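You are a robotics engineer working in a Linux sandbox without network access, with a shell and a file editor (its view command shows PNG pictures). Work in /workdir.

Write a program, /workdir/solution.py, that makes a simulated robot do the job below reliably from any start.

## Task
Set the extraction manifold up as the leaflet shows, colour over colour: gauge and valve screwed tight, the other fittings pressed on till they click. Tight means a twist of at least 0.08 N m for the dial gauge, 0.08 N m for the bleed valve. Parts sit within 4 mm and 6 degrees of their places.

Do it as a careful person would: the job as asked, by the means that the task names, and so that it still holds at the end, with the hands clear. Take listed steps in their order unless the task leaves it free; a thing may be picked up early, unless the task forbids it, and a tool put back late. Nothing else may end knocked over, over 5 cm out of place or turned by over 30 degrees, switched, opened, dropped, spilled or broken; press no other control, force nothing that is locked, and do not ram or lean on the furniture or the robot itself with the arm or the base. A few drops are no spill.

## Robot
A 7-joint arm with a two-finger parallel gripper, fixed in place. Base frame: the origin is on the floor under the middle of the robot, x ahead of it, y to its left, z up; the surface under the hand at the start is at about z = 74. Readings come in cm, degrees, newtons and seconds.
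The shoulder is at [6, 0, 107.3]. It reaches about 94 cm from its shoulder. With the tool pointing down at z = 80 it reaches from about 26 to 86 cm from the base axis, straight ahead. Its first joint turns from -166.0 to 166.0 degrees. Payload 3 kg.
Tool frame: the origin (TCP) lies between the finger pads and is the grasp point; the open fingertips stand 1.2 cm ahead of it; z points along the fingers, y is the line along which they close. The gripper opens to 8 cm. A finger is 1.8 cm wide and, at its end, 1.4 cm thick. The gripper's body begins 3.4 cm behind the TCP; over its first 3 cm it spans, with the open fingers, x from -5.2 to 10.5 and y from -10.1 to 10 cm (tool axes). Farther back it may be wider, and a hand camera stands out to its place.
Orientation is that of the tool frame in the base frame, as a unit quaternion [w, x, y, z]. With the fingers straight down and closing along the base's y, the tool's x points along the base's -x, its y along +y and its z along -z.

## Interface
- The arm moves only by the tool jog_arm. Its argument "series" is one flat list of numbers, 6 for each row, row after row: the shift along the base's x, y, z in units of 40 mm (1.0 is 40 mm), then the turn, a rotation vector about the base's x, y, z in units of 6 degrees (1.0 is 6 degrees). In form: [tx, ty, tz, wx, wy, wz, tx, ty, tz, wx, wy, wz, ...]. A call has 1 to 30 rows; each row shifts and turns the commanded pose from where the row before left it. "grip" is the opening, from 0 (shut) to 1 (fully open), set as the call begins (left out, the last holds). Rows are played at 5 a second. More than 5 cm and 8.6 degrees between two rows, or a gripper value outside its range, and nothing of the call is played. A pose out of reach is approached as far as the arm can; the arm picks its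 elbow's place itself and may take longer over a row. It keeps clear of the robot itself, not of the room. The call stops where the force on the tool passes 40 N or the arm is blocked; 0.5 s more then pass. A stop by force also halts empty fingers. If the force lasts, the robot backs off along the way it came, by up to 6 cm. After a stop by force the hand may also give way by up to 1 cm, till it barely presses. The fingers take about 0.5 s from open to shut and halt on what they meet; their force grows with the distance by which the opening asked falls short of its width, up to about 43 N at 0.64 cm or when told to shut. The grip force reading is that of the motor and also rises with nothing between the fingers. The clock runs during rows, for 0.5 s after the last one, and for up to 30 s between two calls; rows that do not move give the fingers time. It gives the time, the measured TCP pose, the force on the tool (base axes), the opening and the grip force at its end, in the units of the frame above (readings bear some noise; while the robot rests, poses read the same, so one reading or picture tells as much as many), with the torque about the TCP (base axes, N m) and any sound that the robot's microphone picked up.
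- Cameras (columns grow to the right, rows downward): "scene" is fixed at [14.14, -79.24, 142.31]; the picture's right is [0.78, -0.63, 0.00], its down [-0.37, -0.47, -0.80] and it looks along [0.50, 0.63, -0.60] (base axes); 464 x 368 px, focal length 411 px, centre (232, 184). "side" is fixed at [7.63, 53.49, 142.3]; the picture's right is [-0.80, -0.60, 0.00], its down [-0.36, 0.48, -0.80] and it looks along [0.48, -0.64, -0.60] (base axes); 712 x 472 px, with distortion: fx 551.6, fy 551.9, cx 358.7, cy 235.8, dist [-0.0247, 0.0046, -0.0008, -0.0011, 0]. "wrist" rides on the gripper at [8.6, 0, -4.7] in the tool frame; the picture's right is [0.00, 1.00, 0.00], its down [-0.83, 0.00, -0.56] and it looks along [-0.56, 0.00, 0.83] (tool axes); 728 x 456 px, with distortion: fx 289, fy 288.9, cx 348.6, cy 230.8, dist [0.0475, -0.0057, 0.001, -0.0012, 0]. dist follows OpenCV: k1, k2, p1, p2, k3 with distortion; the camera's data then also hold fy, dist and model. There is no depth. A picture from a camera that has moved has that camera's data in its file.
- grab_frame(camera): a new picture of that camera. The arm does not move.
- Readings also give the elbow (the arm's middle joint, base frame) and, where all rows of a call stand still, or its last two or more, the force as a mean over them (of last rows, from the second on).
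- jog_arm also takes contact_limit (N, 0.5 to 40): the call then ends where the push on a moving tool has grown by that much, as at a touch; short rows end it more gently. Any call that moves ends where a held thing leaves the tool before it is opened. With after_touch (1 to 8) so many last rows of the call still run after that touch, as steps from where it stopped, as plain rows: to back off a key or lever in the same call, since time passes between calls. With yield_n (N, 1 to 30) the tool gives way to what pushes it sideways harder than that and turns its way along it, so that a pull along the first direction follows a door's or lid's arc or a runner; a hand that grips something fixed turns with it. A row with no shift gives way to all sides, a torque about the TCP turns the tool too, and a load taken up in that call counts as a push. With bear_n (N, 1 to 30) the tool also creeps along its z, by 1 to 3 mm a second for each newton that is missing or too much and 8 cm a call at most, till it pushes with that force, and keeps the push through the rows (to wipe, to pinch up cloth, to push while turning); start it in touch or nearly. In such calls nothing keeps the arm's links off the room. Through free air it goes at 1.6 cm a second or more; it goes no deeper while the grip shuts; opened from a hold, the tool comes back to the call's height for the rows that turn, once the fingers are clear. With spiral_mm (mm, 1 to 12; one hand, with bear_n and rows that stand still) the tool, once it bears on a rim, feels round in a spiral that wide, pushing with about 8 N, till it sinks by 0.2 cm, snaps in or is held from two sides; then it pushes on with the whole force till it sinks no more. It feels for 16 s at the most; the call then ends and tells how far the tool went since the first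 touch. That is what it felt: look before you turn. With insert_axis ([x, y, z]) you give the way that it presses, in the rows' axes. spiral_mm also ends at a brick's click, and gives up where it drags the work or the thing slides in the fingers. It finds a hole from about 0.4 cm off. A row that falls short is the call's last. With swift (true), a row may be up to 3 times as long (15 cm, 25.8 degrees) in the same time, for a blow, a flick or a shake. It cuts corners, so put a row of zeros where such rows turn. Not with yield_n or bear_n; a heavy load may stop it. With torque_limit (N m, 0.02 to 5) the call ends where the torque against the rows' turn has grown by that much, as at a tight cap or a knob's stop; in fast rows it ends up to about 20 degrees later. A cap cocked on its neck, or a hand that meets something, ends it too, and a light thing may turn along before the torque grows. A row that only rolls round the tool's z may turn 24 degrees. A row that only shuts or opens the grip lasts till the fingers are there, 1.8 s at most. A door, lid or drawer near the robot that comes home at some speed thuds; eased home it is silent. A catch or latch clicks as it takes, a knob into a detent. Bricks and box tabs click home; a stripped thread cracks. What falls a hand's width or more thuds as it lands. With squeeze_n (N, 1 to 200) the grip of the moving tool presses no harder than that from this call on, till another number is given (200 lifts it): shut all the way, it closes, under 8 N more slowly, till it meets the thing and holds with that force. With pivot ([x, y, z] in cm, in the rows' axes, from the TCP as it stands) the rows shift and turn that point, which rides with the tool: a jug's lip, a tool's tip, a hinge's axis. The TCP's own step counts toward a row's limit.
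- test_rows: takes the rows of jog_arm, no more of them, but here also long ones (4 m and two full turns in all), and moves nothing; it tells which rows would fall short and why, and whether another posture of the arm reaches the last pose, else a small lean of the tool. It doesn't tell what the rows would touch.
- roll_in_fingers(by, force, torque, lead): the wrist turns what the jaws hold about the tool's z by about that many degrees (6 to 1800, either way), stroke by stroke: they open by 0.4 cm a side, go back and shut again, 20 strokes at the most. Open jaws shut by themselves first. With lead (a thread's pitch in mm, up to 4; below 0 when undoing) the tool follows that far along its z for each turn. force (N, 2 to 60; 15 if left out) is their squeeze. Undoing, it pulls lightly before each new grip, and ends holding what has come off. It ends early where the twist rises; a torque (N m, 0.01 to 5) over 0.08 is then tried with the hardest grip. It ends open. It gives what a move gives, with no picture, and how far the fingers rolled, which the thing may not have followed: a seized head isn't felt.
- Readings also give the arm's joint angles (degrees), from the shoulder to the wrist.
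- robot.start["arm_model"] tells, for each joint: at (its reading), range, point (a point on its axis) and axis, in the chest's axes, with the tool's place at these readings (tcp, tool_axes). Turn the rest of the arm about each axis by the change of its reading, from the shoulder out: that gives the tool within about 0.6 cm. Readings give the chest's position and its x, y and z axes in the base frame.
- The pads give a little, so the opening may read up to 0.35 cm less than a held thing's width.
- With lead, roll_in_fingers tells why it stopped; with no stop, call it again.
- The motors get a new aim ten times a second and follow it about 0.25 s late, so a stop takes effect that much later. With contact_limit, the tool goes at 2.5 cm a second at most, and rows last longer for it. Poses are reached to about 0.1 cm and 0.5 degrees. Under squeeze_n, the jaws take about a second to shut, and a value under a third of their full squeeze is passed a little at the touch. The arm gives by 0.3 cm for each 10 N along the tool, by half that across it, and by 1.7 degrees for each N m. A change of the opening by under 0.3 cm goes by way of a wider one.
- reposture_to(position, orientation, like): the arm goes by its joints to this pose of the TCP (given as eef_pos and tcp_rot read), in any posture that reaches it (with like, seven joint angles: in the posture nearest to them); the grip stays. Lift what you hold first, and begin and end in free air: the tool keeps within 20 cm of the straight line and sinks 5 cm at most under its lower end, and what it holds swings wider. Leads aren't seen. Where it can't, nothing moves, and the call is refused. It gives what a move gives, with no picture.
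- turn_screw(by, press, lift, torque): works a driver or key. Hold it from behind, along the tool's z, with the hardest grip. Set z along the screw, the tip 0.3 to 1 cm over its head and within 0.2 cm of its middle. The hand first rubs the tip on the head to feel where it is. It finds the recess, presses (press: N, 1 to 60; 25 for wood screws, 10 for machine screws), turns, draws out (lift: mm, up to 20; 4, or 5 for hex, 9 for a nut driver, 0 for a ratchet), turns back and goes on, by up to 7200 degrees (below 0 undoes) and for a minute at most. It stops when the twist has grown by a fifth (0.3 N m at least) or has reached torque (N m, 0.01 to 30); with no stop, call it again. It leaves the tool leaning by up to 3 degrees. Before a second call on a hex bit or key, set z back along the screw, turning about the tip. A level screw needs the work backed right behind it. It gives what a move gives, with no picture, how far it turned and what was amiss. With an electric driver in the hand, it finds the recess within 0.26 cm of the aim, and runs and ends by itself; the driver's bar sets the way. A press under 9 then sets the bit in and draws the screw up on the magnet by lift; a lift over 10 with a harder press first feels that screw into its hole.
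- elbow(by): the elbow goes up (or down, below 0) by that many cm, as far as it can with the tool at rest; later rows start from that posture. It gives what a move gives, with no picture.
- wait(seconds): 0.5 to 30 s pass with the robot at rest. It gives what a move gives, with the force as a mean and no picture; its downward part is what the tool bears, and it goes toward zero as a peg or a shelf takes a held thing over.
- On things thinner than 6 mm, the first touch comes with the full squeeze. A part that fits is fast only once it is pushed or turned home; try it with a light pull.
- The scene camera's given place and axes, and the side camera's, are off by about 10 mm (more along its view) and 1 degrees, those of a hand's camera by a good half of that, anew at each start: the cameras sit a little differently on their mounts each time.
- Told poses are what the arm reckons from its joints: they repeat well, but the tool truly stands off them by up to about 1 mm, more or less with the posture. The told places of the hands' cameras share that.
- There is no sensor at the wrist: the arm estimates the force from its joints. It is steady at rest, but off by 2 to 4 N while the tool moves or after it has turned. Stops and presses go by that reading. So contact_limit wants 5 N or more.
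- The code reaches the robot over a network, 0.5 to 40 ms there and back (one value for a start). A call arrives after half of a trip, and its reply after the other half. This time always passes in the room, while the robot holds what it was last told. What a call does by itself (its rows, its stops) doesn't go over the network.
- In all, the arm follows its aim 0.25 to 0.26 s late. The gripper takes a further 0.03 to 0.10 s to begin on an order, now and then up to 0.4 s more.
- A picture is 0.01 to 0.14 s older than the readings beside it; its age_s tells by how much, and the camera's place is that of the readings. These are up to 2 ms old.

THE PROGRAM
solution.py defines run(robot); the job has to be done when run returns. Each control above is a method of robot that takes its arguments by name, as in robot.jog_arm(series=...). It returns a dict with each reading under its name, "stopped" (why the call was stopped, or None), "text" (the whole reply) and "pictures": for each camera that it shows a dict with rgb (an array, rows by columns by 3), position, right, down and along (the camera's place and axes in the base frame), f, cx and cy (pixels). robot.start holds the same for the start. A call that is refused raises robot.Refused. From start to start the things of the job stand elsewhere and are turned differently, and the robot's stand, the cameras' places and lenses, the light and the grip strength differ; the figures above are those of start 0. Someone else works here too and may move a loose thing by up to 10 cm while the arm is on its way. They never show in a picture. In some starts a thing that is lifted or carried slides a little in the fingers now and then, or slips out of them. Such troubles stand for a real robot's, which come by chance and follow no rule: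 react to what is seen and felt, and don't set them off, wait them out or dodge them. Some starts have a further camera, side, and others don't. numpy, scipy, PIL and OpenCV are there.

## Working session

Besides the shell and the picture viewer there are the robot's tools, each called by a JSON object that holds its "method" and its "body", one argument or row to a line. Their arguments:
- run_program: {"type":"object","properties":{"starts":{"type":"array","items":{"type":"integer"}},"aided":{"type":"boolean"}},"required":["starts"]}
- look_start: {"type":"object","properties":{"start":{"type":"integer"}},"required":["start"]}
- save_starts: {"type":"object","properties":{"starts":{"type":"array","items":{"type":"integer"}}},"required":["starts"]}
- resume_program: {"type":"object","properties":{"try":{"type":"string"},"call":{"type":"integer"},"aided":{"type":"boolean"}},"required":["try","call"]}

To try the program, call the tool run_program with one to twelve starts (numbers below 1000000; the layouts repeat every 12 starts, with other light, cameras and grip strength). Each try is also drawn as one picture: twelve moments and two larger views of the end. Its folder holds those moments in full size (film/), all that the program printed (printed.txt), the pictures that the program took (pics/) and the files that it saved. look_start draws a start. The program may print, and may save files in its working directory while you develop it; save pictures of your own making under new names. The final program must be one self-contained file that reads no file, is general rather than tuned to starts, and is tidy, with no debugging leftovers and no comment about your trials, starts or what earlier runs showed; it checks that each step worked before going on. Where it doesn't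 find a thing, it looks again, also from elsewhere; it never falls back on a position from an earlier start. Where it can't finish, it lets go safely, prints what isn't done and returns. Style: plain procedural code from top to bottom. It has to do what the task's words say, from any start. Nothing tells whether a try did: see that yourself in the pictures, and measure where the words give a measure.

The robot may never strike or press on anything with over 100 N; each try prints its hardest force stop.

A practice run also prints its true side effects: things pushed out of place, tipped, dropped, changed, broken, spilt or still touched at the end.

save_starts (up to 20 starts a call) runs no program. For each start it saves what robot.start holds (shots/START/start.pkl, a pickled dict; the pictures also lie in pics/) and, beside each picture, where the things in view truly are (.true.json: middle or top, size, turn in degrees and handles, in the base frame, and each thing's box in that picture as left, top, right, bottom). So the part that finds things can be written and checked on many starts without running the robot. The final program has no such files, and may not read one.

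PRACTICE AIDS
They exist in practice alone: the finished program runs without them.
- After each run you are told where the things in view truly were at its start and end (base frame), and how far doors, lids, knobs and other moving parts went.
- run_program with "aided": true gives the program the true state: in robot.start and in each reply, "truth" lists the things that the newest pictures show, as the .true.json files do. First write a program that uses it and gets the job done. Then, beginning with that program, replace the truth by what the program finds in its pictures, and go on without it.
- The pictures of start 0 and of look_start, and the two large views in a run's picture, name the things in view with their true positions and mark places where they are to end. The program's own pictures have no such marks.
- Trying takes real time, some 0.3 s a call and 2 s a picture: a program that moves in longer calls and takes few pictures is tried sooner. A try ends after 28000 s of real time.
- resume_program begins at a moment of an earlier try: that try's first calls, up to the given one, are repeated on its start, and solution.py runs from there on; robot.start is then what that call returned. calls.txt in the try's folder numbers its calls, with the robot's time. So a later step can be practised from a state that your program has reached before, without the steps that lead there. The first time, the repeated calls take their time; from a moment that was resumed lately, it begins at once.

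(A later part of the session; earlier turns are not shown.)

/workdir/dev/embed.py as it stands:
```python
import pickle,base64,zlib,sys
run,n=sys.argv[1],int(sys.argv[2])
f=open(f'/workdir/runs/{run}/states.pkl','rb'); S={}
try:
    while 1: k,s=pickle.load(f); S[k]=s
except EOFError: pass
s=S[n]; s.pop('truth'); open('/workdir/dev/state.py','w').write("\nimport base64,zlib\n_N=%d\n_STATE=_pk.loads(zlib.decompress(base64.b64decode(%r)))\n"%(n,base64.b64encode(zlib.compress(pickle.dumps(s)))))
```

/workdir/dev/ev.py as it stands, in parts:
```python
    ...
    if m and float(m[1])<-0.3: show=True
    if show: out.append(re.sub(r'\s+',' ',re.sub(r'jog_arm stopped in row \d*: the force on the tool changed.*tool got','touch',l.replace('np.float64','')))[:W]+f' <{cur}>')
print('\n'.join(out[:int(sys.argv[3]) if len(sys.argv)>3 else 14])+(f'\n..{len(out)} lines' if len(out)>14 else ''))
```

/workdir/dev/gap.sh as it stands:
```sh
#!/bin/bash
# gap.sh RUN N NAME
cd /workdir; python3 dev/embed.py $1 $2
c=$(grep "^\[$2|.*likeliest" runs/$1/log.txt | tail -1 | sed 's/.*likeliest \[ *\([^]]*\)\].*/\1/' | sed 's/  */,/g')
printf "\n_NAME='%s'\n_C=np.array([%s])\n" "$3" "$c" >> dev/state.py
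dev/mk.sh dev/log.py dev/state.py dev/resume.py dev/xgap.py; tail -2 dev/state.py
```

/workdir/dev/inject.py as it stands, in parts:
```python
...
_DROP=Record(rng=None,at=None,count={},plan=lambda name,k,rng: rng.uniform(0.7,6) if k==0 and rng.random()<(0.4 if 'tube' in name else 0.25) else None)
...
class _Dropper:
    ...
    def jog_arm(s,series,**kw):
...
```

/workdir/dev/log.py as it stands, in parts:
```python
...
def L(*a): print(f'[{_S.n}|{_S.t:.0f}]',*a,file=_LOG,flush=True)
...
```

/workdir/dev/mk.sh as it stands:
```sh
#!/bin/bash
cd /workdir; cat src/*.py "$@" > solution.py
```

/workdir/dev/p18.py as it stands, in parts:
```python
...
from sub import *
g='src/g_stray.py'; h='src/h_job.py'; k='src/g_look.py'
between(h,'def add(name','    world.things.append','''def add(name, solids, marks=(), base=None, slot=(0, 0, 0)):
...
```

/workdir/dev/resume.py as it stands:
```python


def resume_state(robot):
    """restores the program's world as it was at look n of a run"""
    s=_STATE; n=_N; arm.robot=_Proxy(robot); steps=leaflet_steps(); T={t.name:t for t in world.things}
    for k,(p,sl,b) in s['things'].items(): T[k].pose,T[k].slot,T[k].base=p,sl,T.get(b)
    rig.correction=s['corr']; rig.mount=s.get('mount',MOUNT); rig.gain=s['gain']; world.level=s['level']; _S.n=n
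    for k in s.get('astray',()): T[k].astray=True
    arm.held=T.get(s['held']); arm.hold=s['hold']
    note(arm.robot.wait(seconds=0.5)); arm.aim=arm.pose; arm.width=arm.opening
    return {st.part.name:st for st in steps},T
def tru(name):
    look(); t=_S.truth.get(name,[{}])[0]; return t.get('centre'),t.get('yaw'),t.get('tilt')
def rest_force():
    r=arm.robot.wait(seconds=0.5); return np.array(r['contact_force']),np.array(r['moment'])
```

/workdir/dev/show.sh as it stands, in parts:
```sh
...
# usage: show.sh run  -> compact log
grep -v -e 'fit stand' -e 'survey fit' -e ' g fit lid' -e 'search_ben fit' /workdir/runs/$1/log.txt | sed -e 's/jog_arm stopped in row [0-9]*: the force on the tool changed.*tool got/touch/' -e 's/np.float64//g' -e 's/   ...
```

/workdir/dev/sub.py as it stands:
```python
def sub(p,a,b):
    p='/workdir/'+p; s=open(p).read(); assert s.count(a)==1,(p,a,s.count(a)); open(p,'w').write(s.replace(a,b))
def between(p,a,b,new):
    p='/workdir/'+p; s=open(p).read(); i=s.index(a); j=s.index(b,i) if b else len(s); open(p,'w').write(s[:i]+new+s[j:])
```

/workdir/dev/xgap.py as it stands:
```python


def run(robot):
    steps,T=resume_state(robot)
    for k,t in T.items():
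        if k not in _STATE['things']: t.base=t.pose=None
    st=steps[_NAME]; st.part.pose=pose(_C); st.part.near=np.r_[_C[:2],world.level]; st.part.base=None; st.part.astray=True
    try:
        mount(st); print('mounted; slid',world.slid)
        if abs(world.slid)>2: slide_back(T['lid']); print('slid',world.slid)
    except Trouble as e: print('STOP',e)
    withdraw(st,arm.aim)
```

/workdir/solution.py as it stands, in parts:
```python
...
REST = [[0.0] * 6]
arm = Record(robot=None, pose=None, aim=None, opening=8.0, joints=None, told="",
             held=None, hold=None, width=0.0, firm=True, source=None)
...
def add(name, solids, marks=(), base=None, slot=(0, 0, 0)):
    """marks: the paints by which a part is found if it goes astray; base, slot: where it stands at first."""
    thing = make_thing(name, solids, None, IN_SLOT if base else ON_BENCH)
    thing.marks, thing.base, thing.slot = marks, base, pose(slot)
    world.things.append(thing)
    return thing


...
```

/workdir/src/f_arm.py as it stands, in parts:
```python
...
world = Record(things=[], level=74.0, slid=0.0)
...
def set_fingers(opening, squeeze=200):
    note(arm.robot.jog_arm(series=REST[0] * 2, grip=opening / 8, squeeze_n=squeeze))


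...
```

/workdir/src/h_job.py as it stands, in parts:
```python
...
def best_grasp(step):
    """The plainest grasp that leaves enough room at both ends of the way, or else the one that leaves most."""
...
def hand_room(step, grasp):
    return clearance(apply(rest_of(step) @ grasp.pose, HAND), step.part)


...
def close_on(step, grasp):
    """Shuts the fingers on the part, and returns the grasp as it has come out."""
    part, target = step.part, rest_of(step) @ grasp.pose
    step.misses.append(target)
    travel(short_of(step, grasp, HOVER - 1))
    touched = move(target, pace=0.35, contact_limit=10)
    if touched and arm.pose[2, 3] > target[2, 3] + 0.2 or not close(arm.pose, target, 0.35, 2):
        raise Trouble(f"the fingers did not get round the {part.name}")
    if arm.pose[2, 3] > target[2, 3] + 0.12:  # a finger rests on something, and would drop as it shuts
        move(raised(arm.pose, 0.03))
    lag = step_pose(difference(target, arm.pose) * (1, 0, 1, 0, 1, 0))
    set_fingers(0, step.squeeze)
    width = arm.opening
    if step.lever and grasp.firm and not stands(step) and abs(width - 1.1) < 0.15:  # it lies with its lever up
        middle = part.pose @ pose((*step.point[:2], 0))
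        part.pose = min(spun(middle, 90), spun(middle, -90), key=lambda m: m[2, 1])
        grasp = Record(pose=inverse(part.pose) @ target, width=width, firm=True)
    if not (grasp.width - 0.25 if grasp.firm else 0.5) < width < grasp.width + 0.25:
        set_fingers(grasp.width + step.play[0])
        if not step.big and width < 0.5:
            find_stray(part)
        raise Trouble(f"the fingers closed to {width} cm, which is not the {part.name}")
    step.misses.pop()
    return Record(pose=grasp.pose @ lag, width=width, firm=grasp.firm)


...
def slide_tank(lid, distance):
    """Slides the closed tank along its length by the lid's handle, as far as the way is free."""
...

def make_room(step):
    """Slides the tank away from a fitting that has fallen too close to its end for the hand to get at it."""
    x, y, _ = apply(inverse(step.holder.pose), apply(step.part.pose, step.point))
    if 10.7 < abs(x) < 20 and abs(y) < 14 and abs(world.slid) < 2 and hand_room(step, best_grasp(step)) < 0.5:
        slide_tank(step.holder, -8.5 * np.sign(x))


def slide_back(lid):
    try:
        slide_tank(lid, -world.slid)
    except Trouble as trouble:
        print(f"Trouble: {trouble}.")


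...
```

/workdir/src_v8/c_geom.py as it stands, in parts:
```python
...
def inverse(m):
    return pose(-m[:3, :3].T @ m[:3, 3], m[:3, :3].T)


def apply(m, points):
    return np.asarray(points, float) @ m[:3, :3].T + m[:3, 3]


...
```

```bash
cd /workdir && python3 - <<'EOF'
import sys; sys.path.insert(0,'dev')
from sub import *
H='src/h_job.py'
between(H,'def make_room(step):','def slide_back(lid):','''def make_room(step):
    """Slides the tank away from a fitting that has fallen too close to its end for the hand to get at it."""
    for _ in range(2):
        x, y, _ = apply(inverse(step.holder.pose), apply(step.part.pose, step.point))
        if not (10.7 < abs(x) < 22 and abs(y) < 14 and abs(world.slid) < 12) or hand_room(step, best_grasp(step)) > 0.6:
            return
        slide_tank(step.holder, -8 * np.sign(x))


''')
sub(H,"    set_fingers(0, step.squeeze)\n","    set_fingers(0, step.squeeze if grasp.firm or step.big else 10)\n")
EOF
dev/gap.sh 062_start5009 232 "left stopper"; awk 'length>120' src/*.py
```

```text
_NAME='left stopper'
_C=np.array([56.,-22.9,74.6])
```

{"method": "resume_program", "body": {
  "try": "062_start5009",
  "call": 232,
  "aided": true
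}}

```text
start 5009: the program ran to its end; ended at 794 s after 92 calls; force stops 0; side effects: none; picture: runs/065_start5009/film.png
truly, at the start (base frame, cm): manifold tank middle [58.2, -11.5, 79.7], turned -109.0 degrees; collection rack middle [69.1, 16.1, 78.9], turned -100.0 degrees; tank gasket middle [44.4, 15.9, 74.5], turned -84.0 degrees; manifold lid middle [71.4, -38.6, 77.0], turned -92.0 degrees; red banded tube middle [86.0, 13.3, 78.9], turned -77.0 degrees; yellow banded tube middle [84.0, 21.9, 78.9], turned -77.0 degrees; green banded tube middle [87.0, 9.0, 78.9], turned -77.0 degrees; blue banded tube middle [85.0, 17.6, 78.9], turned -77.0 degrees; dial gauge middle [58.3, -31.2, 77.1], turned -111.0 degrees; bleed valve middle [55.5, -38.5, 76.9], turned -111.0 degrees; hose nipple middle [53.9, -42.6, 77.4], turned -111.0 degrees; port stopper middle [47.3, -44.7, 76.5], turned -111.0 degrees; port stopper middle [52.3, -46.7, 76.5], turned -111.0 degrees; red stopcock middle [51.7, -32.2, 77.2], turned -111.0 degrees; yellow stopcock middle [48.5, -40.4, 77.2], turned -111.0 degrees; green stopcock middle [53.3, -28.2, 77.2], turned -111.0 degrees
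truly, at the end (base frame, cm): manifold tank middle [58.7, -11.0, 79.7], turned -109.0 degrees; collection rack middle [58.8, -11.2, 79.9], turned -109.0 degrees; tank gasket middle [58.7, -11.1, 85.3], turned -109.0 degrees; manifold lid middle [58.7, -11.1, 86.3], turned -109.0 degrees; red banded tube middle [86.0, 13.3, 78.9], turned -77.0 degrees; yellow banded tube middle [84.0, 21.9, 78.9], turned -77.0 degrees; green banded tube middle [87.0, 9.0, 78.9], turned -77.0 degrees; blue banded tube middle [85.0, 17.6, 78.9], turned -77.0 degrees; dial gauge middle [63.7, -5.3, 89.0], turned -77.0 degrees; bleed valve middle [60.2, -15.3, 88.8], turned -125.0 degrees; hose nipple middle [58.5, -20.0, 89.3], turned -109.0 degrees; port stopper middle [59.4, -2.9, 88.4], turned 157.0 degrees; port stopper middle [52.3, -46.7, 76.5], turned -112.0 degrees; red stopcock middle [51.7, -32.3, 77.2], turned -111.0 degrees; yellow stopcock middle [48.5, -40.4, 77.2], turned -112.0 degrees; green stopcock middle [53.3, -28.2, 77.2], turned -112.0 degrees
mounted; slid -14.716260314054585
slid -0.7047521998107307
```

```bash
cd /workdir && grep "likeliest\|red stopcock" runs/062_start5010/log.txt | grep -v " fit " | cut -c1-170 | sed -n 1,14p
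```

```text
[119|204]  * likeliest [ 59.3 -32.6  77.1] tilt 1 bear 15 sup 0.74 true ([59.4, -32.6, 77.1], -89.0, 0) cpu 6.2
[202|506]  * likeliest [ 54.3 -49.3  76.4] tilt 0 bear 95 sup 1.0 true ([54.4, -49.3, 76.5], -89.0, 0) cpu 5.4
[244|581]  * likeliest [ 59.7 -49.1  76.4] tilt 0 bear -70 sup 1.0 true ([59.7, -49.1, 76.5], -89.0, 0) cpu 5.4
[264|618] mount red stopcock
[275|638]  * DROP red stopcock 4.8
[278|643]  ! bring red stopcock the red stopcock slipped out of the fingers
[278|643]  * find_stray red stopcock
[280|647]    TRUTH red stopcock [53.7, -36.0, 80.2] -89.0 -> [40.0, -27.2, 75.2] -82.0 90
[287|665]  * likeliest [ 40.  -27.2  74.7] tilt 92 bear 7 sup 0.42 true ([40.0, -27.2, 75.2], -82.0, 90) cpu 17.2
[295|702]  ! pick red stopcock the fingers closed to 1.13 cm, which is not the red stopcock
[299|712]    TRUTH red stopcock [40.0, -27.2, 75.2] -82.0 -> [40.1, -26.6, 75.2] -84.0 90
[299|712]  * find_stray red stopcock
[309|733]  * likeliest [ 40.2 -26.6  74.7] tilt 92 bear 7 sup 0.56 true ([40.1, -26.6, 75.2], -84.0, 90) cpu 15.9
[319|786]  * lay_down red stopcock
```

```bash
cd /workdir && dev/gap.sh 062_start5010 287 "red stopcock"
```

```text
_NAME='red stopcock'
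_C=np.array([40.,-27.2,74.7])
```

{"method": "resume_program", "body": {
  "try": "062_start5010",
  "call": 287,
  "aided": true
}}

```text
start 5010: the program ran to its end; ended at 960 s after 115 calls; force stops 1, the hardest at 40 N; side effects: none; picture: runs/066_start5010/film.png
truly, at the start (base frame, cm): manifold tank middle [56.7, -11.1, 79.7], turned -62.0 degrees; collection rack middle [67.9, 16.5, 78.9], turned -90.0 degrees; tank gasket middle [50.4, 18.9, 74.5], turned -90.0 degrees; manifold lid middle [74.3, -34.6, 77.0], turned -89.0 degrees; red banded tube middle [85.2, 16.8, 78.9], turned -80.0 degrees; yellow banded tube middle [83.7, 25.5, 78.9], turned -80.0 degrees; green banded tube middle [86.0, 12.5, 78.9], turned -80.0 degrees; blue banded tube middle [84.5, 21.1, 78.9], turned -80.0 degrees; dial gauge middle [59.4, -32.6, 77.1], turned -89.0 degrees; bleed valve middle [59.6, -40.4, 76.9], turned -89.0 degrees; hose nipple middle [59.7, -44.8, 77.4], turned -89.0 degrees; port stopper middle [54.3, -49.3, 76.5], turned -89.0 degrees; port stopper middle [59.7, -49.2, 76.5], turned -89.0 degrees; red stopcock middle [53.7, -36.1, 77.2], turned -89.0 degrees; yellow stopcock middle [53.8, -44.9, 77.2], turned -89.0 degrees; green stopcock middle [53.6, -31.7, 77.2], turned -89.0 degrees
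truly, at the end (base frame, cm): manifold tank middle [56.7, -11.1, 79.7], turned -62.0 degrees; collection rack middle [56.9, -11.2, 79.9], turned -62.0 degrees; tank gasket middle [56.7, -11.1, 85.3], turned -62.0 degrees; manifold lid middle [56.7, -11.2, 86.3], turned -62.0 degrees; red banded tube middle [85.2, 16.8, 78.9], turned -80.0 degrees; yellow banded tube middle [83.7, 25.5, 78.9], turned -80.0 degrees; green banded tube middle [86.0, 12.5, 78.9], turned -80.0 degrees; blue banded tube middle [84.5, 21.1, 78.9], turned -80.0 degrees; dial gauge middle [55.8, -3.5, 89.0], turned -141.0 degrees; bleed valve middle [60.8, -12.9, 88.8], turned -56.0 degrees; hose nipple middle [63.2, -17.3, 89.3], turned -62.0 degrees; port stopper middle [51.2, -5.1, 88.4], turned -152.0 degrees; port stopper middle [58.7, -19.2, 88.4], turned -61.0 degrees; red stopcock middle [52.3, -8.1, 89.1], turned -61.0 degrees; yellow stopcock middle [53.8, -44.9, 77.2], turned -89.0 degrees; green stopcock middle [53.6, -31.7, 77.2], turned -89.0 degrees
mounted; slid 0.0
```

```bash
cd /workdir && grep -v " fit " runs/066_start5010/log.txt | sed 's/the force on the tool changed.*tool got/touch/' | cut -c1-200
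```

```text
[288|666] mount red stopcock
[288|666]  * find_stray red stopcock
[298|688]  * likeliest [ 40.1 -27.2  74.4] tilt 85 bear 8 sup 0.43 true ([40.0, -27.2, 75.2], -82.0, 90) cpu 15.7
[307|724]  * picked w 1.13  heading 41 slant 61 lean 25 room -10.18 [-101.81    0.14]
[315|738]  * set_in red stopcock
[316|740]    jog_arm stopped in row 4: touch [] F [-0.4, 0.6, 2.0] w 1.13 []
[316|740]   sink 0.89 lateral [ 0.01 -0.02]
[318|743]   sink 0.33 lateral [-0.01 -0.01]
[319|744]    jog_arm None ['heard: thud'] F [-0.3, 1.2, 1.3] w 1.54 []
[324|753]    TRUTH red stopcock [51.8, -8.3, 90.0] -64.0 -> [41.3, -9.3, 74.5] 10.0 90
[324|753]  * find_stray red stopcock
[334|771]  * likeliest [41.7 -9.2 74.6] tilt 93 bear -80 sup 0.76 true ([41.3, -9.3, 74.5], 10.0, 90) cpu 12.4
[343|821]  * hold [-0.  -0.2  0.1 -0.   0.   0. ] err [-0.   -0.19  0.18] yaw 35.9 tilt 91.4/89
[343|821]  * picked w 3.41 loose heading 54 slant 82 lean 20 room 0.11 [75.99 -0.56]
[343|821]  * lay_down red stopcock
[347|837]    jog_arm stopped in row 1: the force on the tool passed its limit at 40 N (the readings are from after the stop); the commanded pose is now the measured one [] F [-0.8, 0.8, 0.0] w 4.4 []
[348|838]  * find_stray red stopcock
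[351|844]    TRUTH red stopcock [41.1, -9.2, 77.5] -3.0 -> [47.9, 15.6, 74.5] 83.0 90
[358|862]  * likeliest [47.9 15.9 74.6] tilt 90 bear -6 sup 0.67 true ([47.9, 15.6, 74.5], 83.0, 90) cpu 13.8
[367|896]  * picked w 2.26  heading -23 slant 57 lean 35 room 0.11 [117.51   0.3 ]
[375|909]  * set_in red stopcock
[376|911]   sink 0.34 lateral [0. 0.]
[382|922]    TRUTH red stopcock [52.9, -8.2, 90.0] 44.0 -> [53.0, -8.1, 89.2] 43.0 0
[391|943]    picked w 1.14  heading 141 slant 0 lean 0 room 0.43 [0.  0.3]
[397|955]    jog_arm stopped in row 8: touch ['heard: snap'] F [-0.5, -0.3, 2.2] w 1.14 []
[397|955]   sink 0.03 lateral [ 0.02 -0.02]
[401|958]    TRUTH red stopcock [52.3, -8.2, 90.2] -62.0 -> [52.3, -8.1, 89.1] -61.0 0
[401|958]    in_place err [ 0.01 -0.16 -0.04] yaw -0.9 tilt 0.0/0
```

```bash
cd /workdir && awk '$1>=340 && $1<=350' runs/066_start5010/joints.txt | cut -c1-60; grep -n "^34[3-9]" runs/066_start5010/calls.txt | cut -c1-200; uptime; ls runs/066_start5010/pics | tail -40 | tr '\n' ' '
```

```text
340 jog_arm 41.55 -9.41 75.46 54 | 109.4 -33.1 -132.6 161.2 
341 jog_arm 41.58 -9.39 75.45 54 | 109.8 -32.9 -132.7 161.2 
342 jog_arm 41.59 -9.36 78.39 54 | 103.1 -26.3 -125.1 163.4 
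344 jog_arm 47.98 16.08 95.4 102 | 54.7 -5.7 -37.8 142.6 15.
345 jog_arm 47.89 16.07 78.29 101 | 49.2 24.1 -27.2 139.2 53
346 jog_arm 47.99 16.0 75.41 102 | 48.0 29.3 -25.3 136.8 59.
347 jog_arm 47.99 15.95 75.4 102 | 47.9 29.3 -25.2 136.9 59.
348 jog_arm 48.0 16.03 79.91 102 | 50.9 21.6 -29.5 140.0 50.
349 jog_arm 47.93 16.0 95.37 102 | 54.1 -5.7 -37.4 142.7 15.
350 jog_arm 44.24 15.84 99.42 -20 | 45.0 -7.2 -25.0 135.7 4.
343:343 821.1 s grab_frame
344:344 826.3 s jog_arm
345:345 833.9 s jog_arm
346:346 836.2 s jog_arm
347:347 837.0 s jog_arm
348:348 838.4 s jog_arm
349:349 839.9 s jog_arm
 02:18:07 up 20:11,  0 users,  load average: 0.19, 0.23, 0.20
373_wrist.json 373_wrist.png 376_wrist.json 376_wrist.png 380_wrist.json 380_wrist.png 385_wrist.json 385_wrist.png 390_wrist.json 390_wrist.png 399_wrist.json 399_wrist.png 402_wrist.json 402_wrist.png 406_wrist.json 406_wrist.png 411_wrist.json 411_wrist.png 416_wrist.json 416_wrist.png 419_wrist.json 419_wrist.png 422_wrist.json 422_wrist.png 424_wrist.json 424_wrist.png 431_wrist.json 431_wrist.png 434_wrist.json 434_wrist.png 436_wrist.json 436_wrist.png 441_wrist.json 441_wrist.png 444_wrist.json 444_wrist.png 446_wrist.json 446_wrist.png 451_wrist.json 451_wrist.png 
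```

```bash
cd /workdir && cat > dev/x.py <<'EOF'

_DROP.plan=lambda name,k,rng: None
_GAP=Record(names=None,done=set())
_jog0=_Dropper.jog_arm
def _jog(s,series,**kw):
    if _GAP.names is None and _DROP.rng:
        _GAP.names=[_DROP.rng.choice(['gauge','valve','nipple','nipple','left stopper','right stopper']),_DROP.rng.choice(['right stopper','green stopcock','blue stopcock','blue stopcock'])]
    if arm.held and arm.held.name in (_GAP.names or ()) and arm.held.name not in _GAP.done:
        rows=np.reshape(series,(-1,6)); p=arm.aim[:3,3]+np.vstack([np.zeros(3),np.cumsum(rows[:,:3]*4,0)])
        x=apply(inverse(world.things[0].pose),p)[:,0]; at=12.3
        if x[0]>at and x.min()<at:
            k=int(np.argmax(x<at)); r=rows[:k].copy(); r[-1]*=(x[k-1]-at)/(x[k-1]-x[k])
            _GAP.done.add(arm.held.name); L(' * DROP',arm.held.name)
            s.r.jog_arm(series=r.ravel().tolist(),**kw)
            s.r.jog_arm(series=[0.0]*18,grip=min(1,(arm.opening+1.0)/8))
            r=dict(s.r.jog_arm(series=REST[0]*4,grip=0,squeeze_n=200)); r['stopped']='the held thing left the tool'
            return r
    return _jog0(s,series,**kw)
_Dropper.jog_arm=_jog
_steps=leaflet_steps
def leaflet_steps():
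    return [s for s in _steps() if 'tube' not in s.part.name and 'cartridge' not in s.part.name]
EOF
dev/mk.sh dev/log.py dev/inject.py dev/x.py; python3 -c "import ast;ast.parse(open('/workdir/solution.py').read())"
```

```text
(no output)
```

{"method": "run_program", "body": {
  "starts": [5014,5015,5016,5017,5018,5019],
  "aided": true
}}

```text
start 5014: the program ran to its end; ended at 1298 s after 564 calls; force stops 0; side effects: none; picture: runs/067_start5014/film.png
truly, at the start (base frame, cm): manifold tank middle [61.6, -9.6, 79.7], turned -100.0 degrees; collection rack middle [69.9, 13.5, 78.9], turned -91.0 degrees; tank gasket middle [53.9, 15.4, 74.5], turned -92.0 degrees; manifold lid middle [70.2, -35.1, 77.0], turned -85.0 degrees; red banded tube middle [85.3, 12.7, 78.9], turned -118.0 degrees; yellow banded tube middle [89.5, 20.4, 78.9], turned -118.0 degrees; green banded tube middle [83.3, 8.8, 78.9], turned -118.0 degrees; blue banded tube middle [87.4, 16.5, 78.9], turned -118.0 degrees; dial gauge middle [43.5, -16.0, 77.1], turned -68.0 degrees; bleed valve middle [46.5, -23.2, 76.9], turned -68.0 degrees; hose nipple middle [48.2, -27.3, 77.4], turned -68.0 degrees; port stopper middle [44.9, -33.4, 76.5], turned -68.0 degrees; port stopper middle [49.9, -31.3, 76.5], turned -68.0 degrees; red stopcock middle [39.4, -21.4, 77.2], turned -68.0 degrees; yellow stopcock middle [42.8, -29.5, 77.2], turned -68.0 degrees; green stopcock middle [37.8, -17.3, 77.2], turned -68.0 degrees
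truly, at the end (base frame, cm): manifold tank middle [61.8, -9.3, 79.7], turned -99.0 degrees; collection rack middle [61.9, -9.2, 79.9], turned -99.0 degrees; tank gasket middle [61.9, -9.2, 85.3], turned -100.0 degrees; manifold lid middle [61.9, -9.3, 86.3], turned -99.0 degrees; red banded tube middle [85.3, 12.7, 78.9], turned -118.0 degrees; yellow banded tube middle [89.5, 20.4, 78.9], turned -118.0 degrees; green banded tube middle [83.3, 8.8, 78.9], turned -118.0 degrees; blue banded tube middle [87.4, 16.5, 78.9], turned -118.0 degrees; dial gauge middle [65.9, -2.6, 89.0], turned -93.0 degrees; bleed valve middle [64.1, -13.1, 88.8], turned -174.0 degrees; hose nipple middle [63.3, -18.0, 89.3], turned -99.0 degrees; port stopper middle [61.3, -1.0, 88.4], turned 170.0 degrees; port stopper middle [58.6, -16.8, 88.4], turned -99.0 degrees; red stopcock middle [60.3, -4.1, 89.1], turned -99.0 degrees; yellow stopcock middle [59.8, -7.3, 89.1], turned -99.0 degrees; green stopcock middle [60.1, -10.6, 89.2], turned 75.0 degrees
Trouble: the valve slipped out of the fingers.
Trouble: the blue stopcock slipped out of the fingers.

start 5015: the program ran to its end; ended at 821 s after 382 calls; force stops 0; side effects: none; picture: runs/067_start5015/film.png
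truly, at the start (base frame, cm): manifold tank middle [62.4, -9.2, 79.7], turned -111.0 degrees; collection rack middle [71.7, 16.7, 78.9], turned -94.0 degrees; tank gasket middle [57.6, 15.9, 74.5], turned -86.0 degrees; manifold lid middle [62.3, -40.4, 77.0], turned -98.0 degrees; red banded tube middle [87.8, 15.3, 78.9], turned -80.0 degrees; yellow banded tube middle [86.3, 23.9, 78.9], turned -80.0 degrees; green banded tube middle [88.6, 10.9, 78.9], turned -80.0 degrees; blue banded tube middle [87.0, 19.6, 78.9], turned -80.0 degrees; dial gauge middle [48.0, -25.0, 77.1], turned -97.0 degrees; bleed valve middle [47.0, -32.7, 76.9], turned -97.0 degrees; hose nipple middle [46.5, -37.1, 77.4], turned -97.0 degrees; port stopper middle [40.7, -40.9, 76.5], turned -97.0 degrees; port stopper middle [46.0, -41.5, 76.5], turned -97.0 degrees; red stopcock middle [41.8, -27.7, 77.2], turned -97.0 degrees; yellow stopcock middle [40.7, -36.4, 77.2], turned -97.0 degrees; green stopcock middle [42.3, -23.3, 77.2], turned -97.0 degrees
truly, at the end (base frame, cm): manifold tank middle [62.9, -8.4, 79.7], turned -112.0 degrees; collection rack middle [63.0, -8.4, 79.9], turned -112.0 degrees; tank gasket middle [62.9, -8.4, 85.3], turned -112.0 degrees; manifold lid middle [62.9, -8.5, 86.3], turned -112.0 degrees; red banded tube middle [87.8, 15.3, 78.9], turned -80.0 degrees; yellow banded tube middle [86.3, 23.9, 78.9], turned -80.0 degrees; green banded tube middle [88.6, 10.9, 78.9], turned -80.0 degrees; blue banded tube middle [87.0, 19.6, 78.9], turned -80.0 degrees; dial gauge middle [68.1, -2.8, 89.0], turned 165.0 degrees; bleed valve middle [64.2, -12.7, 88.8], turned -104.0 degrees; hose nipple middle [62.7, -21.6, 74.8], turned -99.0 degrees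; port stopper middle [64.0, -0.3, 88.4], turned 158.0 degrees; port stopper middle [58.1, -15.2, 88.4], turned -107.0 degrees; red stopcock middle [62.4, -3.1, 89.1], turned -112.0 degrees; yellow stopcock middle [61.2, -6.1, 89.1], turned -112.0 degrees; green stopcock middle [60.0, -9.1, 89.1], turned -112.0 degrees
Trouble: the nipple slipped out of the fingers.
Trouble: the nipple is nowhere to be seen.
Trouble: the nipple is nowhere to be seen.
SKIP nipple
Trouble: the right stopper slipped out of the fingers.

start 5016: the program ran to its end; ended at 976 s after 421 calls; force stops 0; side effects: none; picture: runs/067_start5016/film.png
truly, at the start (base frame, cm): manifold tank middle [61.6, -10.0, 79.7], turned -110.0 degrees; collection rack middle [69.9, 18.8, 78.9], turned -88.0 degrees; tank gasket middle [56.4, 15.0, 74.5], turned -99.0 degrees; manifold lid middle [70.5, -36.2, 77.0], turned -108.0 degrees; red banded tube middle [85.6, 14.4, 78.9], turned -101.0 degrees; yellow banded tube middle [87.2, 23.1, 78.9], turned -101.0 degrees; green banded tube middle [84.8, 10.1, 78.9], turned -101.0 degrees; blue banded tube middle [86.4, 18.8, 78.9], turned -101.0 degrees; dial gauge middle [55.3, -33.6, 77.1], turned -113.0 degrees; bleed valve middle [52.3, -40.8, 76.9], turned -113.0 degrees; hose nipple middle [50.6, -44.8, 77.4], turned -113.0 degrees; port stopper middle [43.9, -46.8, 76.5], turned -113.0 degrees; port stopper middle [48.9, -48.9, 76.5], turned -113.0 degrees; red stopcock middle [48.6, -34.5, 77.2], turned -113.0 degrees; yellow stopcock middle [45.2, -42.6, 77.2], turned -113.0 degrees; green stopcock middle [50.3, -30.4, 77.2], turned -113.0 degrees
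truly, at the end (base frame, cm): manifold tank middle [62.1, -9.1, 79.7], turned -111.0 degrees; collection rack middle [62.2, -9.0, 79.9], turned -111.0 degrees; tank gasket middle [62.2, -9.1, 85.3], turned -111.0 degrees; manifold lid middle [62.1, -9.1, 86.3], turned -111.0 degrees; red banded tube middle [85.6, 14.4, 78.9], turned -101.0 degrees; yellow banded tube middle [87.2, 23.1, 78.9], turned -101.0 degrees; green banded tube middle [84.8, 10.1, 78.9], turned -101.0 degrees; blue banded tube middle [86.4, 18.8, 78.9], turned -101.0 degrees; dial gauge middle [67.2, -3.4, 89.0], turned -103.0 degrees; bleed valve middle [63.5, -13.3, 88.8], turned -112.0 degrees; hose nipple middle [61.7, -18.0, 89.3], turned -111.0 degrees; port stopper middle [63.0, -0.9, 88.4], turned -175.0 degrees; port stopper middle [57.4, -15.9, 88.4], turned -56.0 degrees; red stopcock middle [61.5, -3.8, 89.1], turned -111.0 degrees; yellow stopcock middle [60.3, -6.8, 89.1], turned -111.0 degrees; green stopcock middle [59.2, -9.8, 89.1], turned -111.0 degrees
Trouble: the right stopper slipped out of the fingers.
Trouble: the right stopper did not click.
Trouble: the right stopper did not click.
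Trouble: the right stopper did not click.

start 5017: the program ran to its end; ended at 2371 s after 848 calls; force stops 0; side effects: none; picture: runs/067_start5017/film.png
truly, at the start (base frame, cm): manifold tank middle [54.4, -11.4, 79.7], turned -95.0 degrees; collection rack middle [69.3, 13.5, 78.9], turned -90.0 degrees; tank gasket middle [47.6, 17.5, 74.5], turned -102.0 degrees; manifold lid middle [69.1, -39.1, 77.0], turned -96.0 degrees; red banded tube middle [85.1, 14.2, 78.9], turned -95.0 degrees; yellow banded tube middle [85.9, 23.0, 78.9], turned -95.0 degrees; green banded tube middle [84.7, 9.8, 78.9], turned -95.0 degrees; blue banded tube middle [85.5, 18.6, 78.9], turned -95.0 degrees; dial gauge middle [58.0, -30.1, 77.1], turned -101.0 degrees; bleed valve middle [56.5, -37.8, 76.9], turned -101.0 degrees; hose nipple middle [55.7, -42.1, 77.4], turned -101.0 degrees; port stopper middle [49.5, -45.4, 76.5], turned -101.0 degrees; port stopper middle [54.8, -46.4, 76.5], turned -101.0 degrees; red stopcock middle [51.6, -32.4, 77.2], turned -101.0 degrees; yellow stopcock middle [49.9, -41.0, 77.2], turned -101.0 degrees; green stopcock middle [52.4, -28.1, 77.2], turned -101.0 degrees
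truly, at the end (base frame, cm): manifold tank middle [55.1, -10.7, 79.7], turned -95.0 degrees; collection rack middle [55.3, -10.8, 79.9], turned -95.0 degrees; tank gasket middle [55.0, -10.6, 85.3], turned -95.0 degrees; manifold lid middle [55.0, -10.8, 86.3], turned -95.0 degrees; red banded tube middle [85.1, 14.2, 78.9], turned -95.0 degrees; yellow banded tube middle [85.9, 23.0, 78.9], turned -95.0 degrees; green banded tube middle [84.7, 9.8, 78.9], turned -95.0 degrees; blue banded tube middle [85.5, 18.6, 78.9], turned -95.0 degrees; dial gauge middle [58.4, -3.9, 89.0], turned -179.0 degrees; bleed valve middle [62.3, -3.7, 75.7], turned 172.0 degrees; hose nipple middle [57.1, -19.4, 89.3], turned -95.0 degrees; port stopper middle [53.7, -2.7, 88.4], turned 175.0 degrees; port stopper middle [52.4, -18.6, 88.4], turned -95.0 degrees; red stopcock middle [53.0, -5.8, 89.1], turned -95.0 degrees; yellow stopcock middle [52.7, -9.0, 89.1], turned -95.0 degrees; green stopcock middle [52.5, -12.2, 89.1], turned -95.0 degrees
Trouble: the valve slipped out of the fingers.
Trouble: the valve does not get tight.
Trouble: the fingers did not get round the valve.
Trouble: the valve does not get tight.
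Trouble: the hand met something on its way.
Trouble: there is no room for the hand at the valve.
SKIP valve
Trouble: the blue stopcock slipped out of the fingers.
Trouble: the blue stopcock does not stay in one place.
Trouble: the blue stopcock does not stay in one place.
Trouble: the blue stopcock does not stay in one place.
Trouble: the blue stopcock is nowhere to be seen.
SKIP blue stopcock

start 5018: the program ran to its end; ended at 881 s after 403 calls; force stops 0; side effects: none; picture: runs/067_start5018/film.png
truly, at the start (base frame, cm): manifold tank middle [59.5, -10.9, 79.7], turned -74.0 degrees; collection rack middle [69.1, 14.8, 78.9], turned -90.0 degrees; tank gasket middle [55.0, 19.0, 74.5], turned -102.0 degrees; manifold lid middle [70.9, -38.9, 77.0], turned -94.0 degrees; red banded tube middle [83.9, 11.1, 78.9], turned -84.0 degrees; yellow banded tube middle [83.0, 19.9, 78.9], turned -84.0 degrees; green banded tube middle [84.3, 6.7, 78.9], turned -84.0 degrees; blue banded tube middle [83.4, 15.5, 78.9], turned -84.0 degrees; dial gauge middle [49.2, -28.7, 77.1], turned -71.0 degrees; bleed valve middle [51.7, -36.1, 76.9], turned -71.0 degrees; hose nipple middle [53.1, -40.2, 77.4], turned -71.0 degrees; port stopper middle [49.4, -46.1, 76.5], turned -71.0 degrees; port stopper middle [54.5, -44.4, 76.5], turned -71.0 degrees; red stopcock middle [44.8, -33.8, 77.2], turned -71.0 degrees; yellow stopcock middle [47.6, -42.1, 77.2], turned -71.0 degrees; green stopcock middle [43.4, -29.6, 77.2], turned -71.0 degrees
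truly, at the end (base frame, cm): manifold tank middle [59.8, -10.6, 79.7], turned -75.0 degrees; collection rack middle [59.9, -10.5, 79.9], turned -75.0 degrees; tank gasket middle [59.8, -10.6, 85.3], turned -75.0 degrees; manifold lid middle [59.9, -10.6, 86.3], turned -75.0 degrees; red banded tube middle [83.9, 11.1, 78.9], turned -84.0 degrees; yellow banded tube middle [83.0, 19.9, 78.9], turned -84.0 degrees; green banded tube middle [84.3, 6.7, 78.9], turned -84.0 degrees; blue banded tube middle [83.4, 15.5, 78.9], turned -84.0 degrees; dial gauge middle [60.7, -2.9, 89.0], turned -67.0 degrees; bleed valve middle [63.5, -13.2, 88.8], turned -69.0 degrees; hose nipple middle [62.0, -23.1, 76.2], turned -74.0 degrees; port stopper middle [55.8, -3.4, 88.4], turned -165.0 degrees; port stopper middle [60.1, -18.9, 88.4], turned 100.0 degrees; red stopcock middle [56.3, -6.6, 89.1], turned -75.0 degrees; yellow stopcock middle [57.1, -9.7, 89.1], turned -75.0 degrees; green stopcock middle [58.0, -12.8, 89.1], turned -75.0 degrees
Trouble: the nipple slipped out of the fingers.
Trouble: the nipple is nowhere to be seen.
Trouble: the nipple is nowhere to be seen.
SKIP nipple
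Trouble: the right stopper slipped out of the fingers.

start 5019: the program ran to its end; ended at 970 s after 414 calls; force stops 0; side effects: none; picture: runs/067_start5019/film.png
truly, at the start (base frame, cm): manifold tank middle [59.6, -10.2, 79.7], turned -94.0 degrees; collection rack middle [68.4, 15.3, 78.9], turned -88.0 degrees; tank gasket middle [43.1, 10.3, 74.5], turned -94.0 degrees; manifold lid middle [67.9, -38.8, 77.0], turned -114.0 degrees; red banded tube middle [86.0, 16.8, 78.9], turned -71.0 degrees; yellow banded tube middle [83.1, 25.1, 78.9], turned -71.0 degrees; green banded tube middle [87.5, 12.7, 78.9], turned -71.0 degrees; blue banded tube middle [84.5, 21.0, 78.9], turned -71.0 degrees; dial gauge middle [52.6, -28.2, 77.1], turned -102.0 degrees; bleed valve middle [50.9, -35.8, 76.9], turned -102.0 degrees; hose nipple middle [50.0, -40.1, 77.4], turned -102.0 degrees; port stopper middle [43.8, -43.3, 76.5], turned -102.0 degrees; port stopper middle [49.0, -44.4, 76.5], turned -102.0 degrees; red stopcock middle [46.2, -30.3, 77.2], turned -102.0 degrees; yellow stopcock middle [44.3, -38.9, 77.2], turned -102.0 degrees; green stopcock middle [47.1, -26.0, 77.2], turned -102.0 degrees
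truly, at the end (base frame, cm): manifold tank middle [59.7, -10.2, 79.7], turned -94.0 degrees; collection rack middle [59.8, -10.2, 79.9], turned -94.0 degrees; tank gasket middle [59.7, -10.2, 85.3], turned -94.0 degrees; manifold lid middle [59.7, -10.3, 86.3], turned -94.0 degrees; red banded tube middle [86.0, 16.8, 78.9], turned -71.0 degrees; yellow banded tube middle [83.1, 25.1, 78.9], turned -71.0 degrees; green banded tube middle [87.5, 12.7, 78.9], turned -71.0 degrees; blue banded tube middle [84.5, 21.0, 78.9], turned -71.0 degrees; dial gauge middle [63.0, -3.3, 89.0], turned -175.0 degrees; bleed valve middle [62.3, -13.9, 88.8], turned 171.0 degrees; hose nipple middle [61.9, -18.9, 89.3], turned -94.0 degrees; port stopper middle [58.3, -2.2, 88.4], turned 176.0 degrees; port stopper middle [57.2, -18.1, 88.4], turned -4.0 degrees; red stopcock middle [57.7, -5.3, 89.1], turned -94.0 degrees; yellow stopcock middle [57.4, -8.5, 89.1], turned -94.0 degrees; green stopcock middle [57.2, -11.7, 89.1], turned -94.0 degrees
Trouble: the valve slipped out of the fingers.
Trouble: the blue stopcock slipped out of the fingers.
```

```bash
cd /workdir; awk '/mount green stopcock/{f=1} f' runs/067_start5014/log.txt | grep -v "inspected fit\|TRUTH \(rack\|gasket\|lid\|gauge\|valve\|nipple\)" | sed 's/stopped in row [0-9]*: the force on the tool changed.*tool got/touch/' | cut -c1-170 | head -120
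```

```text
[376|856] mount green stopcock
[379|862]    still_ther fit green stopcock 0.94 d [ 0.03  0.05 -0.    0.17  0.    0.01] err [-0.19 -0.17 -0.13] yaw -0.3 tilt 0.2/0
[381|868]    still_ther fit green stopcock 0.97 d [ 0.03 -0.02 -0.02  0.39 -0.14 -0.01] err [-0.13 -0.22 -0.13] yaw -0.3 tilt 0.4/0
[386|875]    g fit green stopcock 1.00 d [ 0.    0.02  0.05 -0.14  0.29 -0.23] err [-0.17 -0.19 -0.09] yaw -0.5 tilt 0.4/0
[386|875]    g fit green stopcock 1.00 d [-0.04  0.02  0.03 -0.21  0.4   6.22] err [-0.2  -0.18 -0.08] yaw -0.1 tilt 0.5/0
[386|875]    g fit green stopcock 1.00 d [-0.01  0.03  0.06 -0.    0.42  0.01] err [-0.17 -0.18 -0.09] yaw -0.3 tilt 0.5/0
[386|875]    picked w 2.24  heading -43 slant 7 lean 7 room 0.94 [0.  0.3]
[389|880]    stays fit lid 0.78 d [-0.08  0.07  0.01 -0.01 -0.01  0.06] err [-0.11 -0.03 -0.21] yaw -0.3 tilt 0.4/0
[391|883]    g fit green stopcock 1.00 d [ 0.01  0.02  0.05 -0.22  0.34 -0.29] err [-0.04 -0.21 -0.15] yaw -0.5 tilt 0.5/0
[391|883]    g fit green stopcock 1.00 d [ 0.01 -0.01  0.05 -0.21  0.34 -0.09] err [-0.03 -0.21 -0.15] yaw -0.3 tilt 0.5/0
[391|883]    g fit green stopcock 1.00 d [-0.01  0.03  0.05 -0.    0.52  0.02] err [-0.04 -0.21 -0.15] yaw -0.2 tilt 0.6/0
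[391|883]    stays fit lid 0.87 d [ 0.03 -0.02  0.01 -0.02 -0.08  0.01] err [-0.09 -0.06 -0.19] yaw -0.3 tilt 0.4/0
[393|885]    g fit green stopcock 1.00 d [ 0.01  0.02  0.05 -0.17  0.32 -0.2 ] err [-0.01 -0.22 -0.13] yaw -0.5 tilt 0.4/0
[393|885]    g fit green stopcock 1.00 d [ 0.01  0.02  0.05 -0.17  0.32 -0.2 ] err [-0.01 -0.22 -0.13] yaw -0.5 tilt 0.4/0
[393|885]    g fit green stopcock 1.00 d [-0.    0.03  0.05 -0.    0.4   0.04] err [-0.02 -0.21 -0.13] yaw -0.2 tilt 0.4/0
[394|888]    jog_arm None ['heard: snap'] F [-3.2, -0.6, 11.0] w 2.24 []
[394|888]   sink 0.02 lateral [0.03 0.01]
[398|891]    TRUTH green stopcock [59.1, -10.5, 90.2] -99.0 -> [59.2, -10.6, 89.1] -99.0 0
[398|891]    in_place fit green stopcock 0.64 d [ 0.02  0.01  0.01  0.05  0.19 -0.04] err [-0.07 -0.27 -0.18] yaw -0.4 tilt 0.2/0
[398|891]    in_place err [-0.1  -0.28 -0.18] yaw -0.3 tilt 0.0/0
[398|891] mount blue stopcock
[403|901]    still_ther fit blue stopcock 1.00 d [-0.02  0.02 -0.    0.33 -0.    0.02] 
[405|907]    still_ther fit blue stopcock 1.00 d [-0.02  0.04 -0.02  0.56  0.2  -0.03] 
[410|914]    g fit blue stopcock 0.41 d [ 0.   -0.01  0.02 -0.22 -0.1   0.09] 
[410|914]    g fit blue stopcock 0.41 d [ 0.   -0.03  0.09 -0.2  -0.1   0.13] 
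[410|914]    g fit blue stopcock 0.41 d [ 0.01  0.    0.02 -0.   -0.14 -0.02] 
[410|914]    g fit blue stopcock 0.04 d [ 0.    0.01 -0.02 -0.   -0.01 -0.01] 
[410|914]    g fit blue stopcock 0.01 d [-0.    0.    0.12 -0.   -0.02  0.  ] 
[410|914]    g fit blue stopcock 0.03 d [-0.    0.01 -0.16  0.    0.05 -0.01] 
[410|914]    picked w 2.24  heading 144 slant 0 lean 0 room 1.03 [0.  0.3]
[411|916]  * DROP blue stopcock
[413|919]    jog_arm None ['heard: thud'] F [-0.8, -0.7, 0.3] w 3.23 []
[413|919]  * width 2.24 -> 3.23
[414|921]  * width 3.23 -> 0.0
[414|921]  ! bring blue stopcock the blue stopcock slipped out of the fingers
[414|921]  * find_stray blue stopcock
[423|945]  * likeliest [ 45.6 -17.4  76.3] tilt 92 bear -153 sup 0.66 true  cpu 13.2
[427|968]    still_ther fit blue stopcock 0.58 d [ 0.05 -0.02 -0.06  0.39  0.59 -1.99] 
[432|976]    g fit blue stopcock 0.07 d [ 0.04  0.05 -0.16  0.09 -0.59 -0.12] 
[432|976]    g fit blue stopcock 0.05 d [-0.01  0.04 -0.   -0.    0.01 -0.08] 
[432|976]    g fit blue stopcock 0.15 d [-0.04 -0.04 -0.12 -0.14  0.84  0.06] 
[432|976]    g fit blue stopcock 0.03 d [ 0.01 -0.02 -0.    0.01 -0.08  0.05] 
[432|976]  * picked w 2.24  heading 50 slant 69 lean 22 room 0.11 [-84.16  -0.18]
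[432|976]  * lay_down blue stopcock
[437|995]  * find_stray blue stopcock
[447|1020]  * likeliest [55.  19.6 74.5] tilt 94 bear -3 sup 0.56 true  cpu 13.1
[451|1046]    still_ther fit blue stopcock 0.68 d [ 0.04 -0.   -0.02 -0.44  0.51 -0.13] 
[456|1053]    g fit blue stopcock 0.76 d [ 0.06 -0.   -0.02 -0.02  0.17  0.11] 
[456|1053]  * picked w 2.24  heading -22 slant 59 lean 35 room 0.11 [-67.67  -0.13]
[459|1058]    stays fit lid 0.91 d [-0.   -0.05 -0.01  0.06 -0.02 -0.07] err [-0.1  -0.11 -0.21] yaw -0.4 tilt 0.3/0
[462|1066]    g fit blue stopcock 0.59 d [ 0.04  0.   -0.02  0.01 -0.07  0.06] 
[464|1068]    g fit blue stopcock 0.50 d [-0.   -0.01  0.   -0.05  0.38  0.09] 
[464|1068]    g fit blue stopcock 0.09 d [ 0.   -0.01  0.06  0.   -0.01  0.05] 
[464|1068]    g fit blue stopcock 0.05 d [-0.03 -0.01  0.07 -0.05  0.34  0.04] 
[464|1068]    g fit blue stopcock 0.07 d [ 0.04  0.   -0.28  0.08 -0.59  0.04] 
[464|1068]  * set_in blue stopcock
[465|1069]    jog_arm touch [] F [-0.2, 0.5, 1.5] w 2.24 []
[465|1069]   sink 1.04 lateral [ 0.01 -0.06]
[467|1072]    jog_arm touch [] F [0.8, 0.0, 0.9] w 2.24 []
[467|1072]   sink 0.72 lateral [-0.16 -0.02]
[469|1074]    jog_arm touch [] F [-1.9, -0.3, -0.7] w 2.24 []
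[469|1074]   sink 0.73 lateral [ 0.24 -0.03]
[471|1076]    jog_arm touch [] F [-0.6, -0.3, 0.8] w 2.24 []
[471|1076]   sink 0.77 lateral [-0.03  0.02]
[473|1079]    jog_arm touch [] F [-0.9, 0.0, 1.7] w 2.24 []
[473|1079]   sink 1.07 lateral [-0.04  0.01]
[475|1081]    jog_arm touch [] F [-0.9, 0.0, 1.8] w 2.24 []
[475|1081]   sink 0.82 lateral [-0.01 -0.07]
[477|1084]    jog_arm touch [] F [-1.2, -1.0, 1.8] w 2.24 []
[477|1084]   sink 0.75 lateral [0.3  0.13]
[479|1086]    jog_arm touch [] F [-1.0, -4.2, 0.9] w 2.21 []
[479|1086]   sink 0.76 lateral [0.04 0.29]
[481|1088]    jog_arm touch [] F [0.3, -1.9, 0.0] w 2.24 []
[481|1088]   sink 0.82 lateral [-0.16 -0.11]
[483|1091]    jog_arm touch [] F [-0.4, 0.0, 1.6] w 2.24 []
[483|1091]   sink 0.81 lateral [-0.    0.04]
[485|1093]    jog_arm touch [] F [-0.3, 0.2, 1.0] w 2.24 []
[485|1093]   sink 0.83 lateral [-0.    0.06]
[487|1096]    jog_arm touch [] F [0.0, 0.3, 1.2] w 2.24 []
[487|1096]   sink 0.8 lateral [-0.03 -0.06]
[488|1097]    jog_arm None ['heard: pop'] F [1.2, 1.1, -0.7] w 2.62 []
[493|1108]    TRUTH green stopcock [59.2, -10.6, 89.1] -99.0 -> [60.0, -10.7, 89.2] 77.0 0
[493|1108]    still_ther fit blue stopcock 0.19 d [ 0.07  0.1   0.09 -2.41  2.65 -0.04] 
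[493|1108]  * find_stray blue stopcock
[495|1114]  * untwist [-118.7, -45.7, 96.8] -> [0.0, -35.0, 0.0]
[501|1121]  * likeliest [ 60.8 -13.   87.5] tilt 91 bear -57 sup 0.45 true  cpu 15.7
[504|1157]    still_ther fit blue stopcock 0.32 d [ 0.02 -0.    0.09 -0.4  -0.84  0.97] 
[509|1178]  * width 2.14 -> None
[509|1178]    g fit blue stopcock 0.25 d [ 0.01 -0.09  0.28 -0.07  0.37  0.2 ] 
[509|1178]    g fit blue stopcock 0.07 d [-0.01  0.08 -0.19 -0.02  0.08 -0.3 ] 
[509|1178]    g fit blue stopcock 0.11 d [-0.    0.04  0.14 -0.23  1.2  -0.41] 
[509|1178]    g fit blue stopcock 0.29 d [ 0.01 -0.1  -0.17  0.01 -0.05  0.16] 
[509|1178]  * picked w 2.24 loose heading -66 slant 91 lean 0 room -0.11 [-10.81  -1.35]
[509|1178]  * lay_down blue stopcock
[514|1194]  * find_stray blue stopcock
[524|1215]  * likeliest [57.1 18.8 74.4] tilt 92 bear -27 sup 0.63 true  cpu 13.7
[528|1241]    still_ther fit blue stopcock 0.52 d [ 0.09 -0.   -0.04 -0.11  0.9  -0.01] 
[533|1249]    g fit blue stopcock 0.79 d [ 0.03  0.01 -0.04  0.16 -1.01  0.09] 
[533|1249]  * picked w 2.18  heading -45 slant 51 lean 40 room 0.07 [-23.73   0.05]
[536|1254]    stays fit lid 0.91 d [-0.14  0.07  0.    0.05 -0.02  0.07] err [-0.12 -0.12 -0.2 ] yaw -0.3 tilt 0.2/0
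[539|1262]    g fit blue stopcock 0.55 d [ 0.01 -0.   -0.07  0.04 -0.29  0.12] 
[539|1262]    g fit blue stopcock 0.13 d [-0.    0.01 -0.09 -0.01  0.04 -0.02] 
[539|1262]    g fit blue stopcock 0.01 d [-0.02  0.07  0.05 -0.01  0.05 -0.15] 
[539|1262]    g fit blue stopcock 0.04 d [ 0.02  0.   -0.11  0.04 -0.23  0.  ] 
[541|1264]    g fit blue stopcock 0.47 d [-0.02 -0.01 -0.07 -0.01  0.07  0.15] 
[541|1264]    g fit blue stopcock 0.09 d [-0.01  0.    0.01 -0.01  0.06 -0.  ] 
[541|1264]    g fit blue stopcock 0.01 d [-0.01  0.02  0.07 -0.01  0.06 -0.05] 
[541|1264]    g fit blue stopcock 0.03 d [-0.   -0.01  0.15 -0.01  0.06  0.02] 
[541|1264]  * set_in blue stopcock
[542|1266]   sink 0.41 lateral [ 0.08 -0.  ]
[548|1274]    still_ther fit blue stopcock 0.57 d [ 0.05  0.12 -0.12  1.23 -0.52  1.11] 
[553|1281]    g fit blue stopcock 0.90 d [-0.02 -0.02  0.1  -0.07  0.06  3.39] 
[553|1281]    g fit blue stopcock 0.91 d [ 0.02  0.    0.   -0.09 -0.04 -3.  ] 
[553|1281]    g fit blue stopcock 0.84 d [-0.   -0.02  0.11  0.    0.07  0.03] 
[553|1281]    picked w 2.24  heading 71 slant 0 lean 0 room 0.92 [0.  0.3]
[556|1286]    g fit blue stopcock 0.73 d [-0.02  0.01  0.1   0.47 -0.02  1.74] 
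[556|1286]    g fit blue stopcock 0.73 d [ 0.    0.03  0.03  0.46 -0.05 -0.4 ] 
[556|1286]    g fit blue stopcock 0.77 d [ 0.03 -0.01  0.1   0.   -0.47  0.14] 
[556|1286]    stays fit lid 0.78 d [ 0.06  0.02  0.01 -0.04  0.04  0.12] err [-0.06 -0.1  -0.19] yaw -0.2 tilt 0.3/0
[558|1288]    g fit blue stopcock 0.61 d [-0.02 -0.    0.09  0.12 -0.01  2.6 ] 
```

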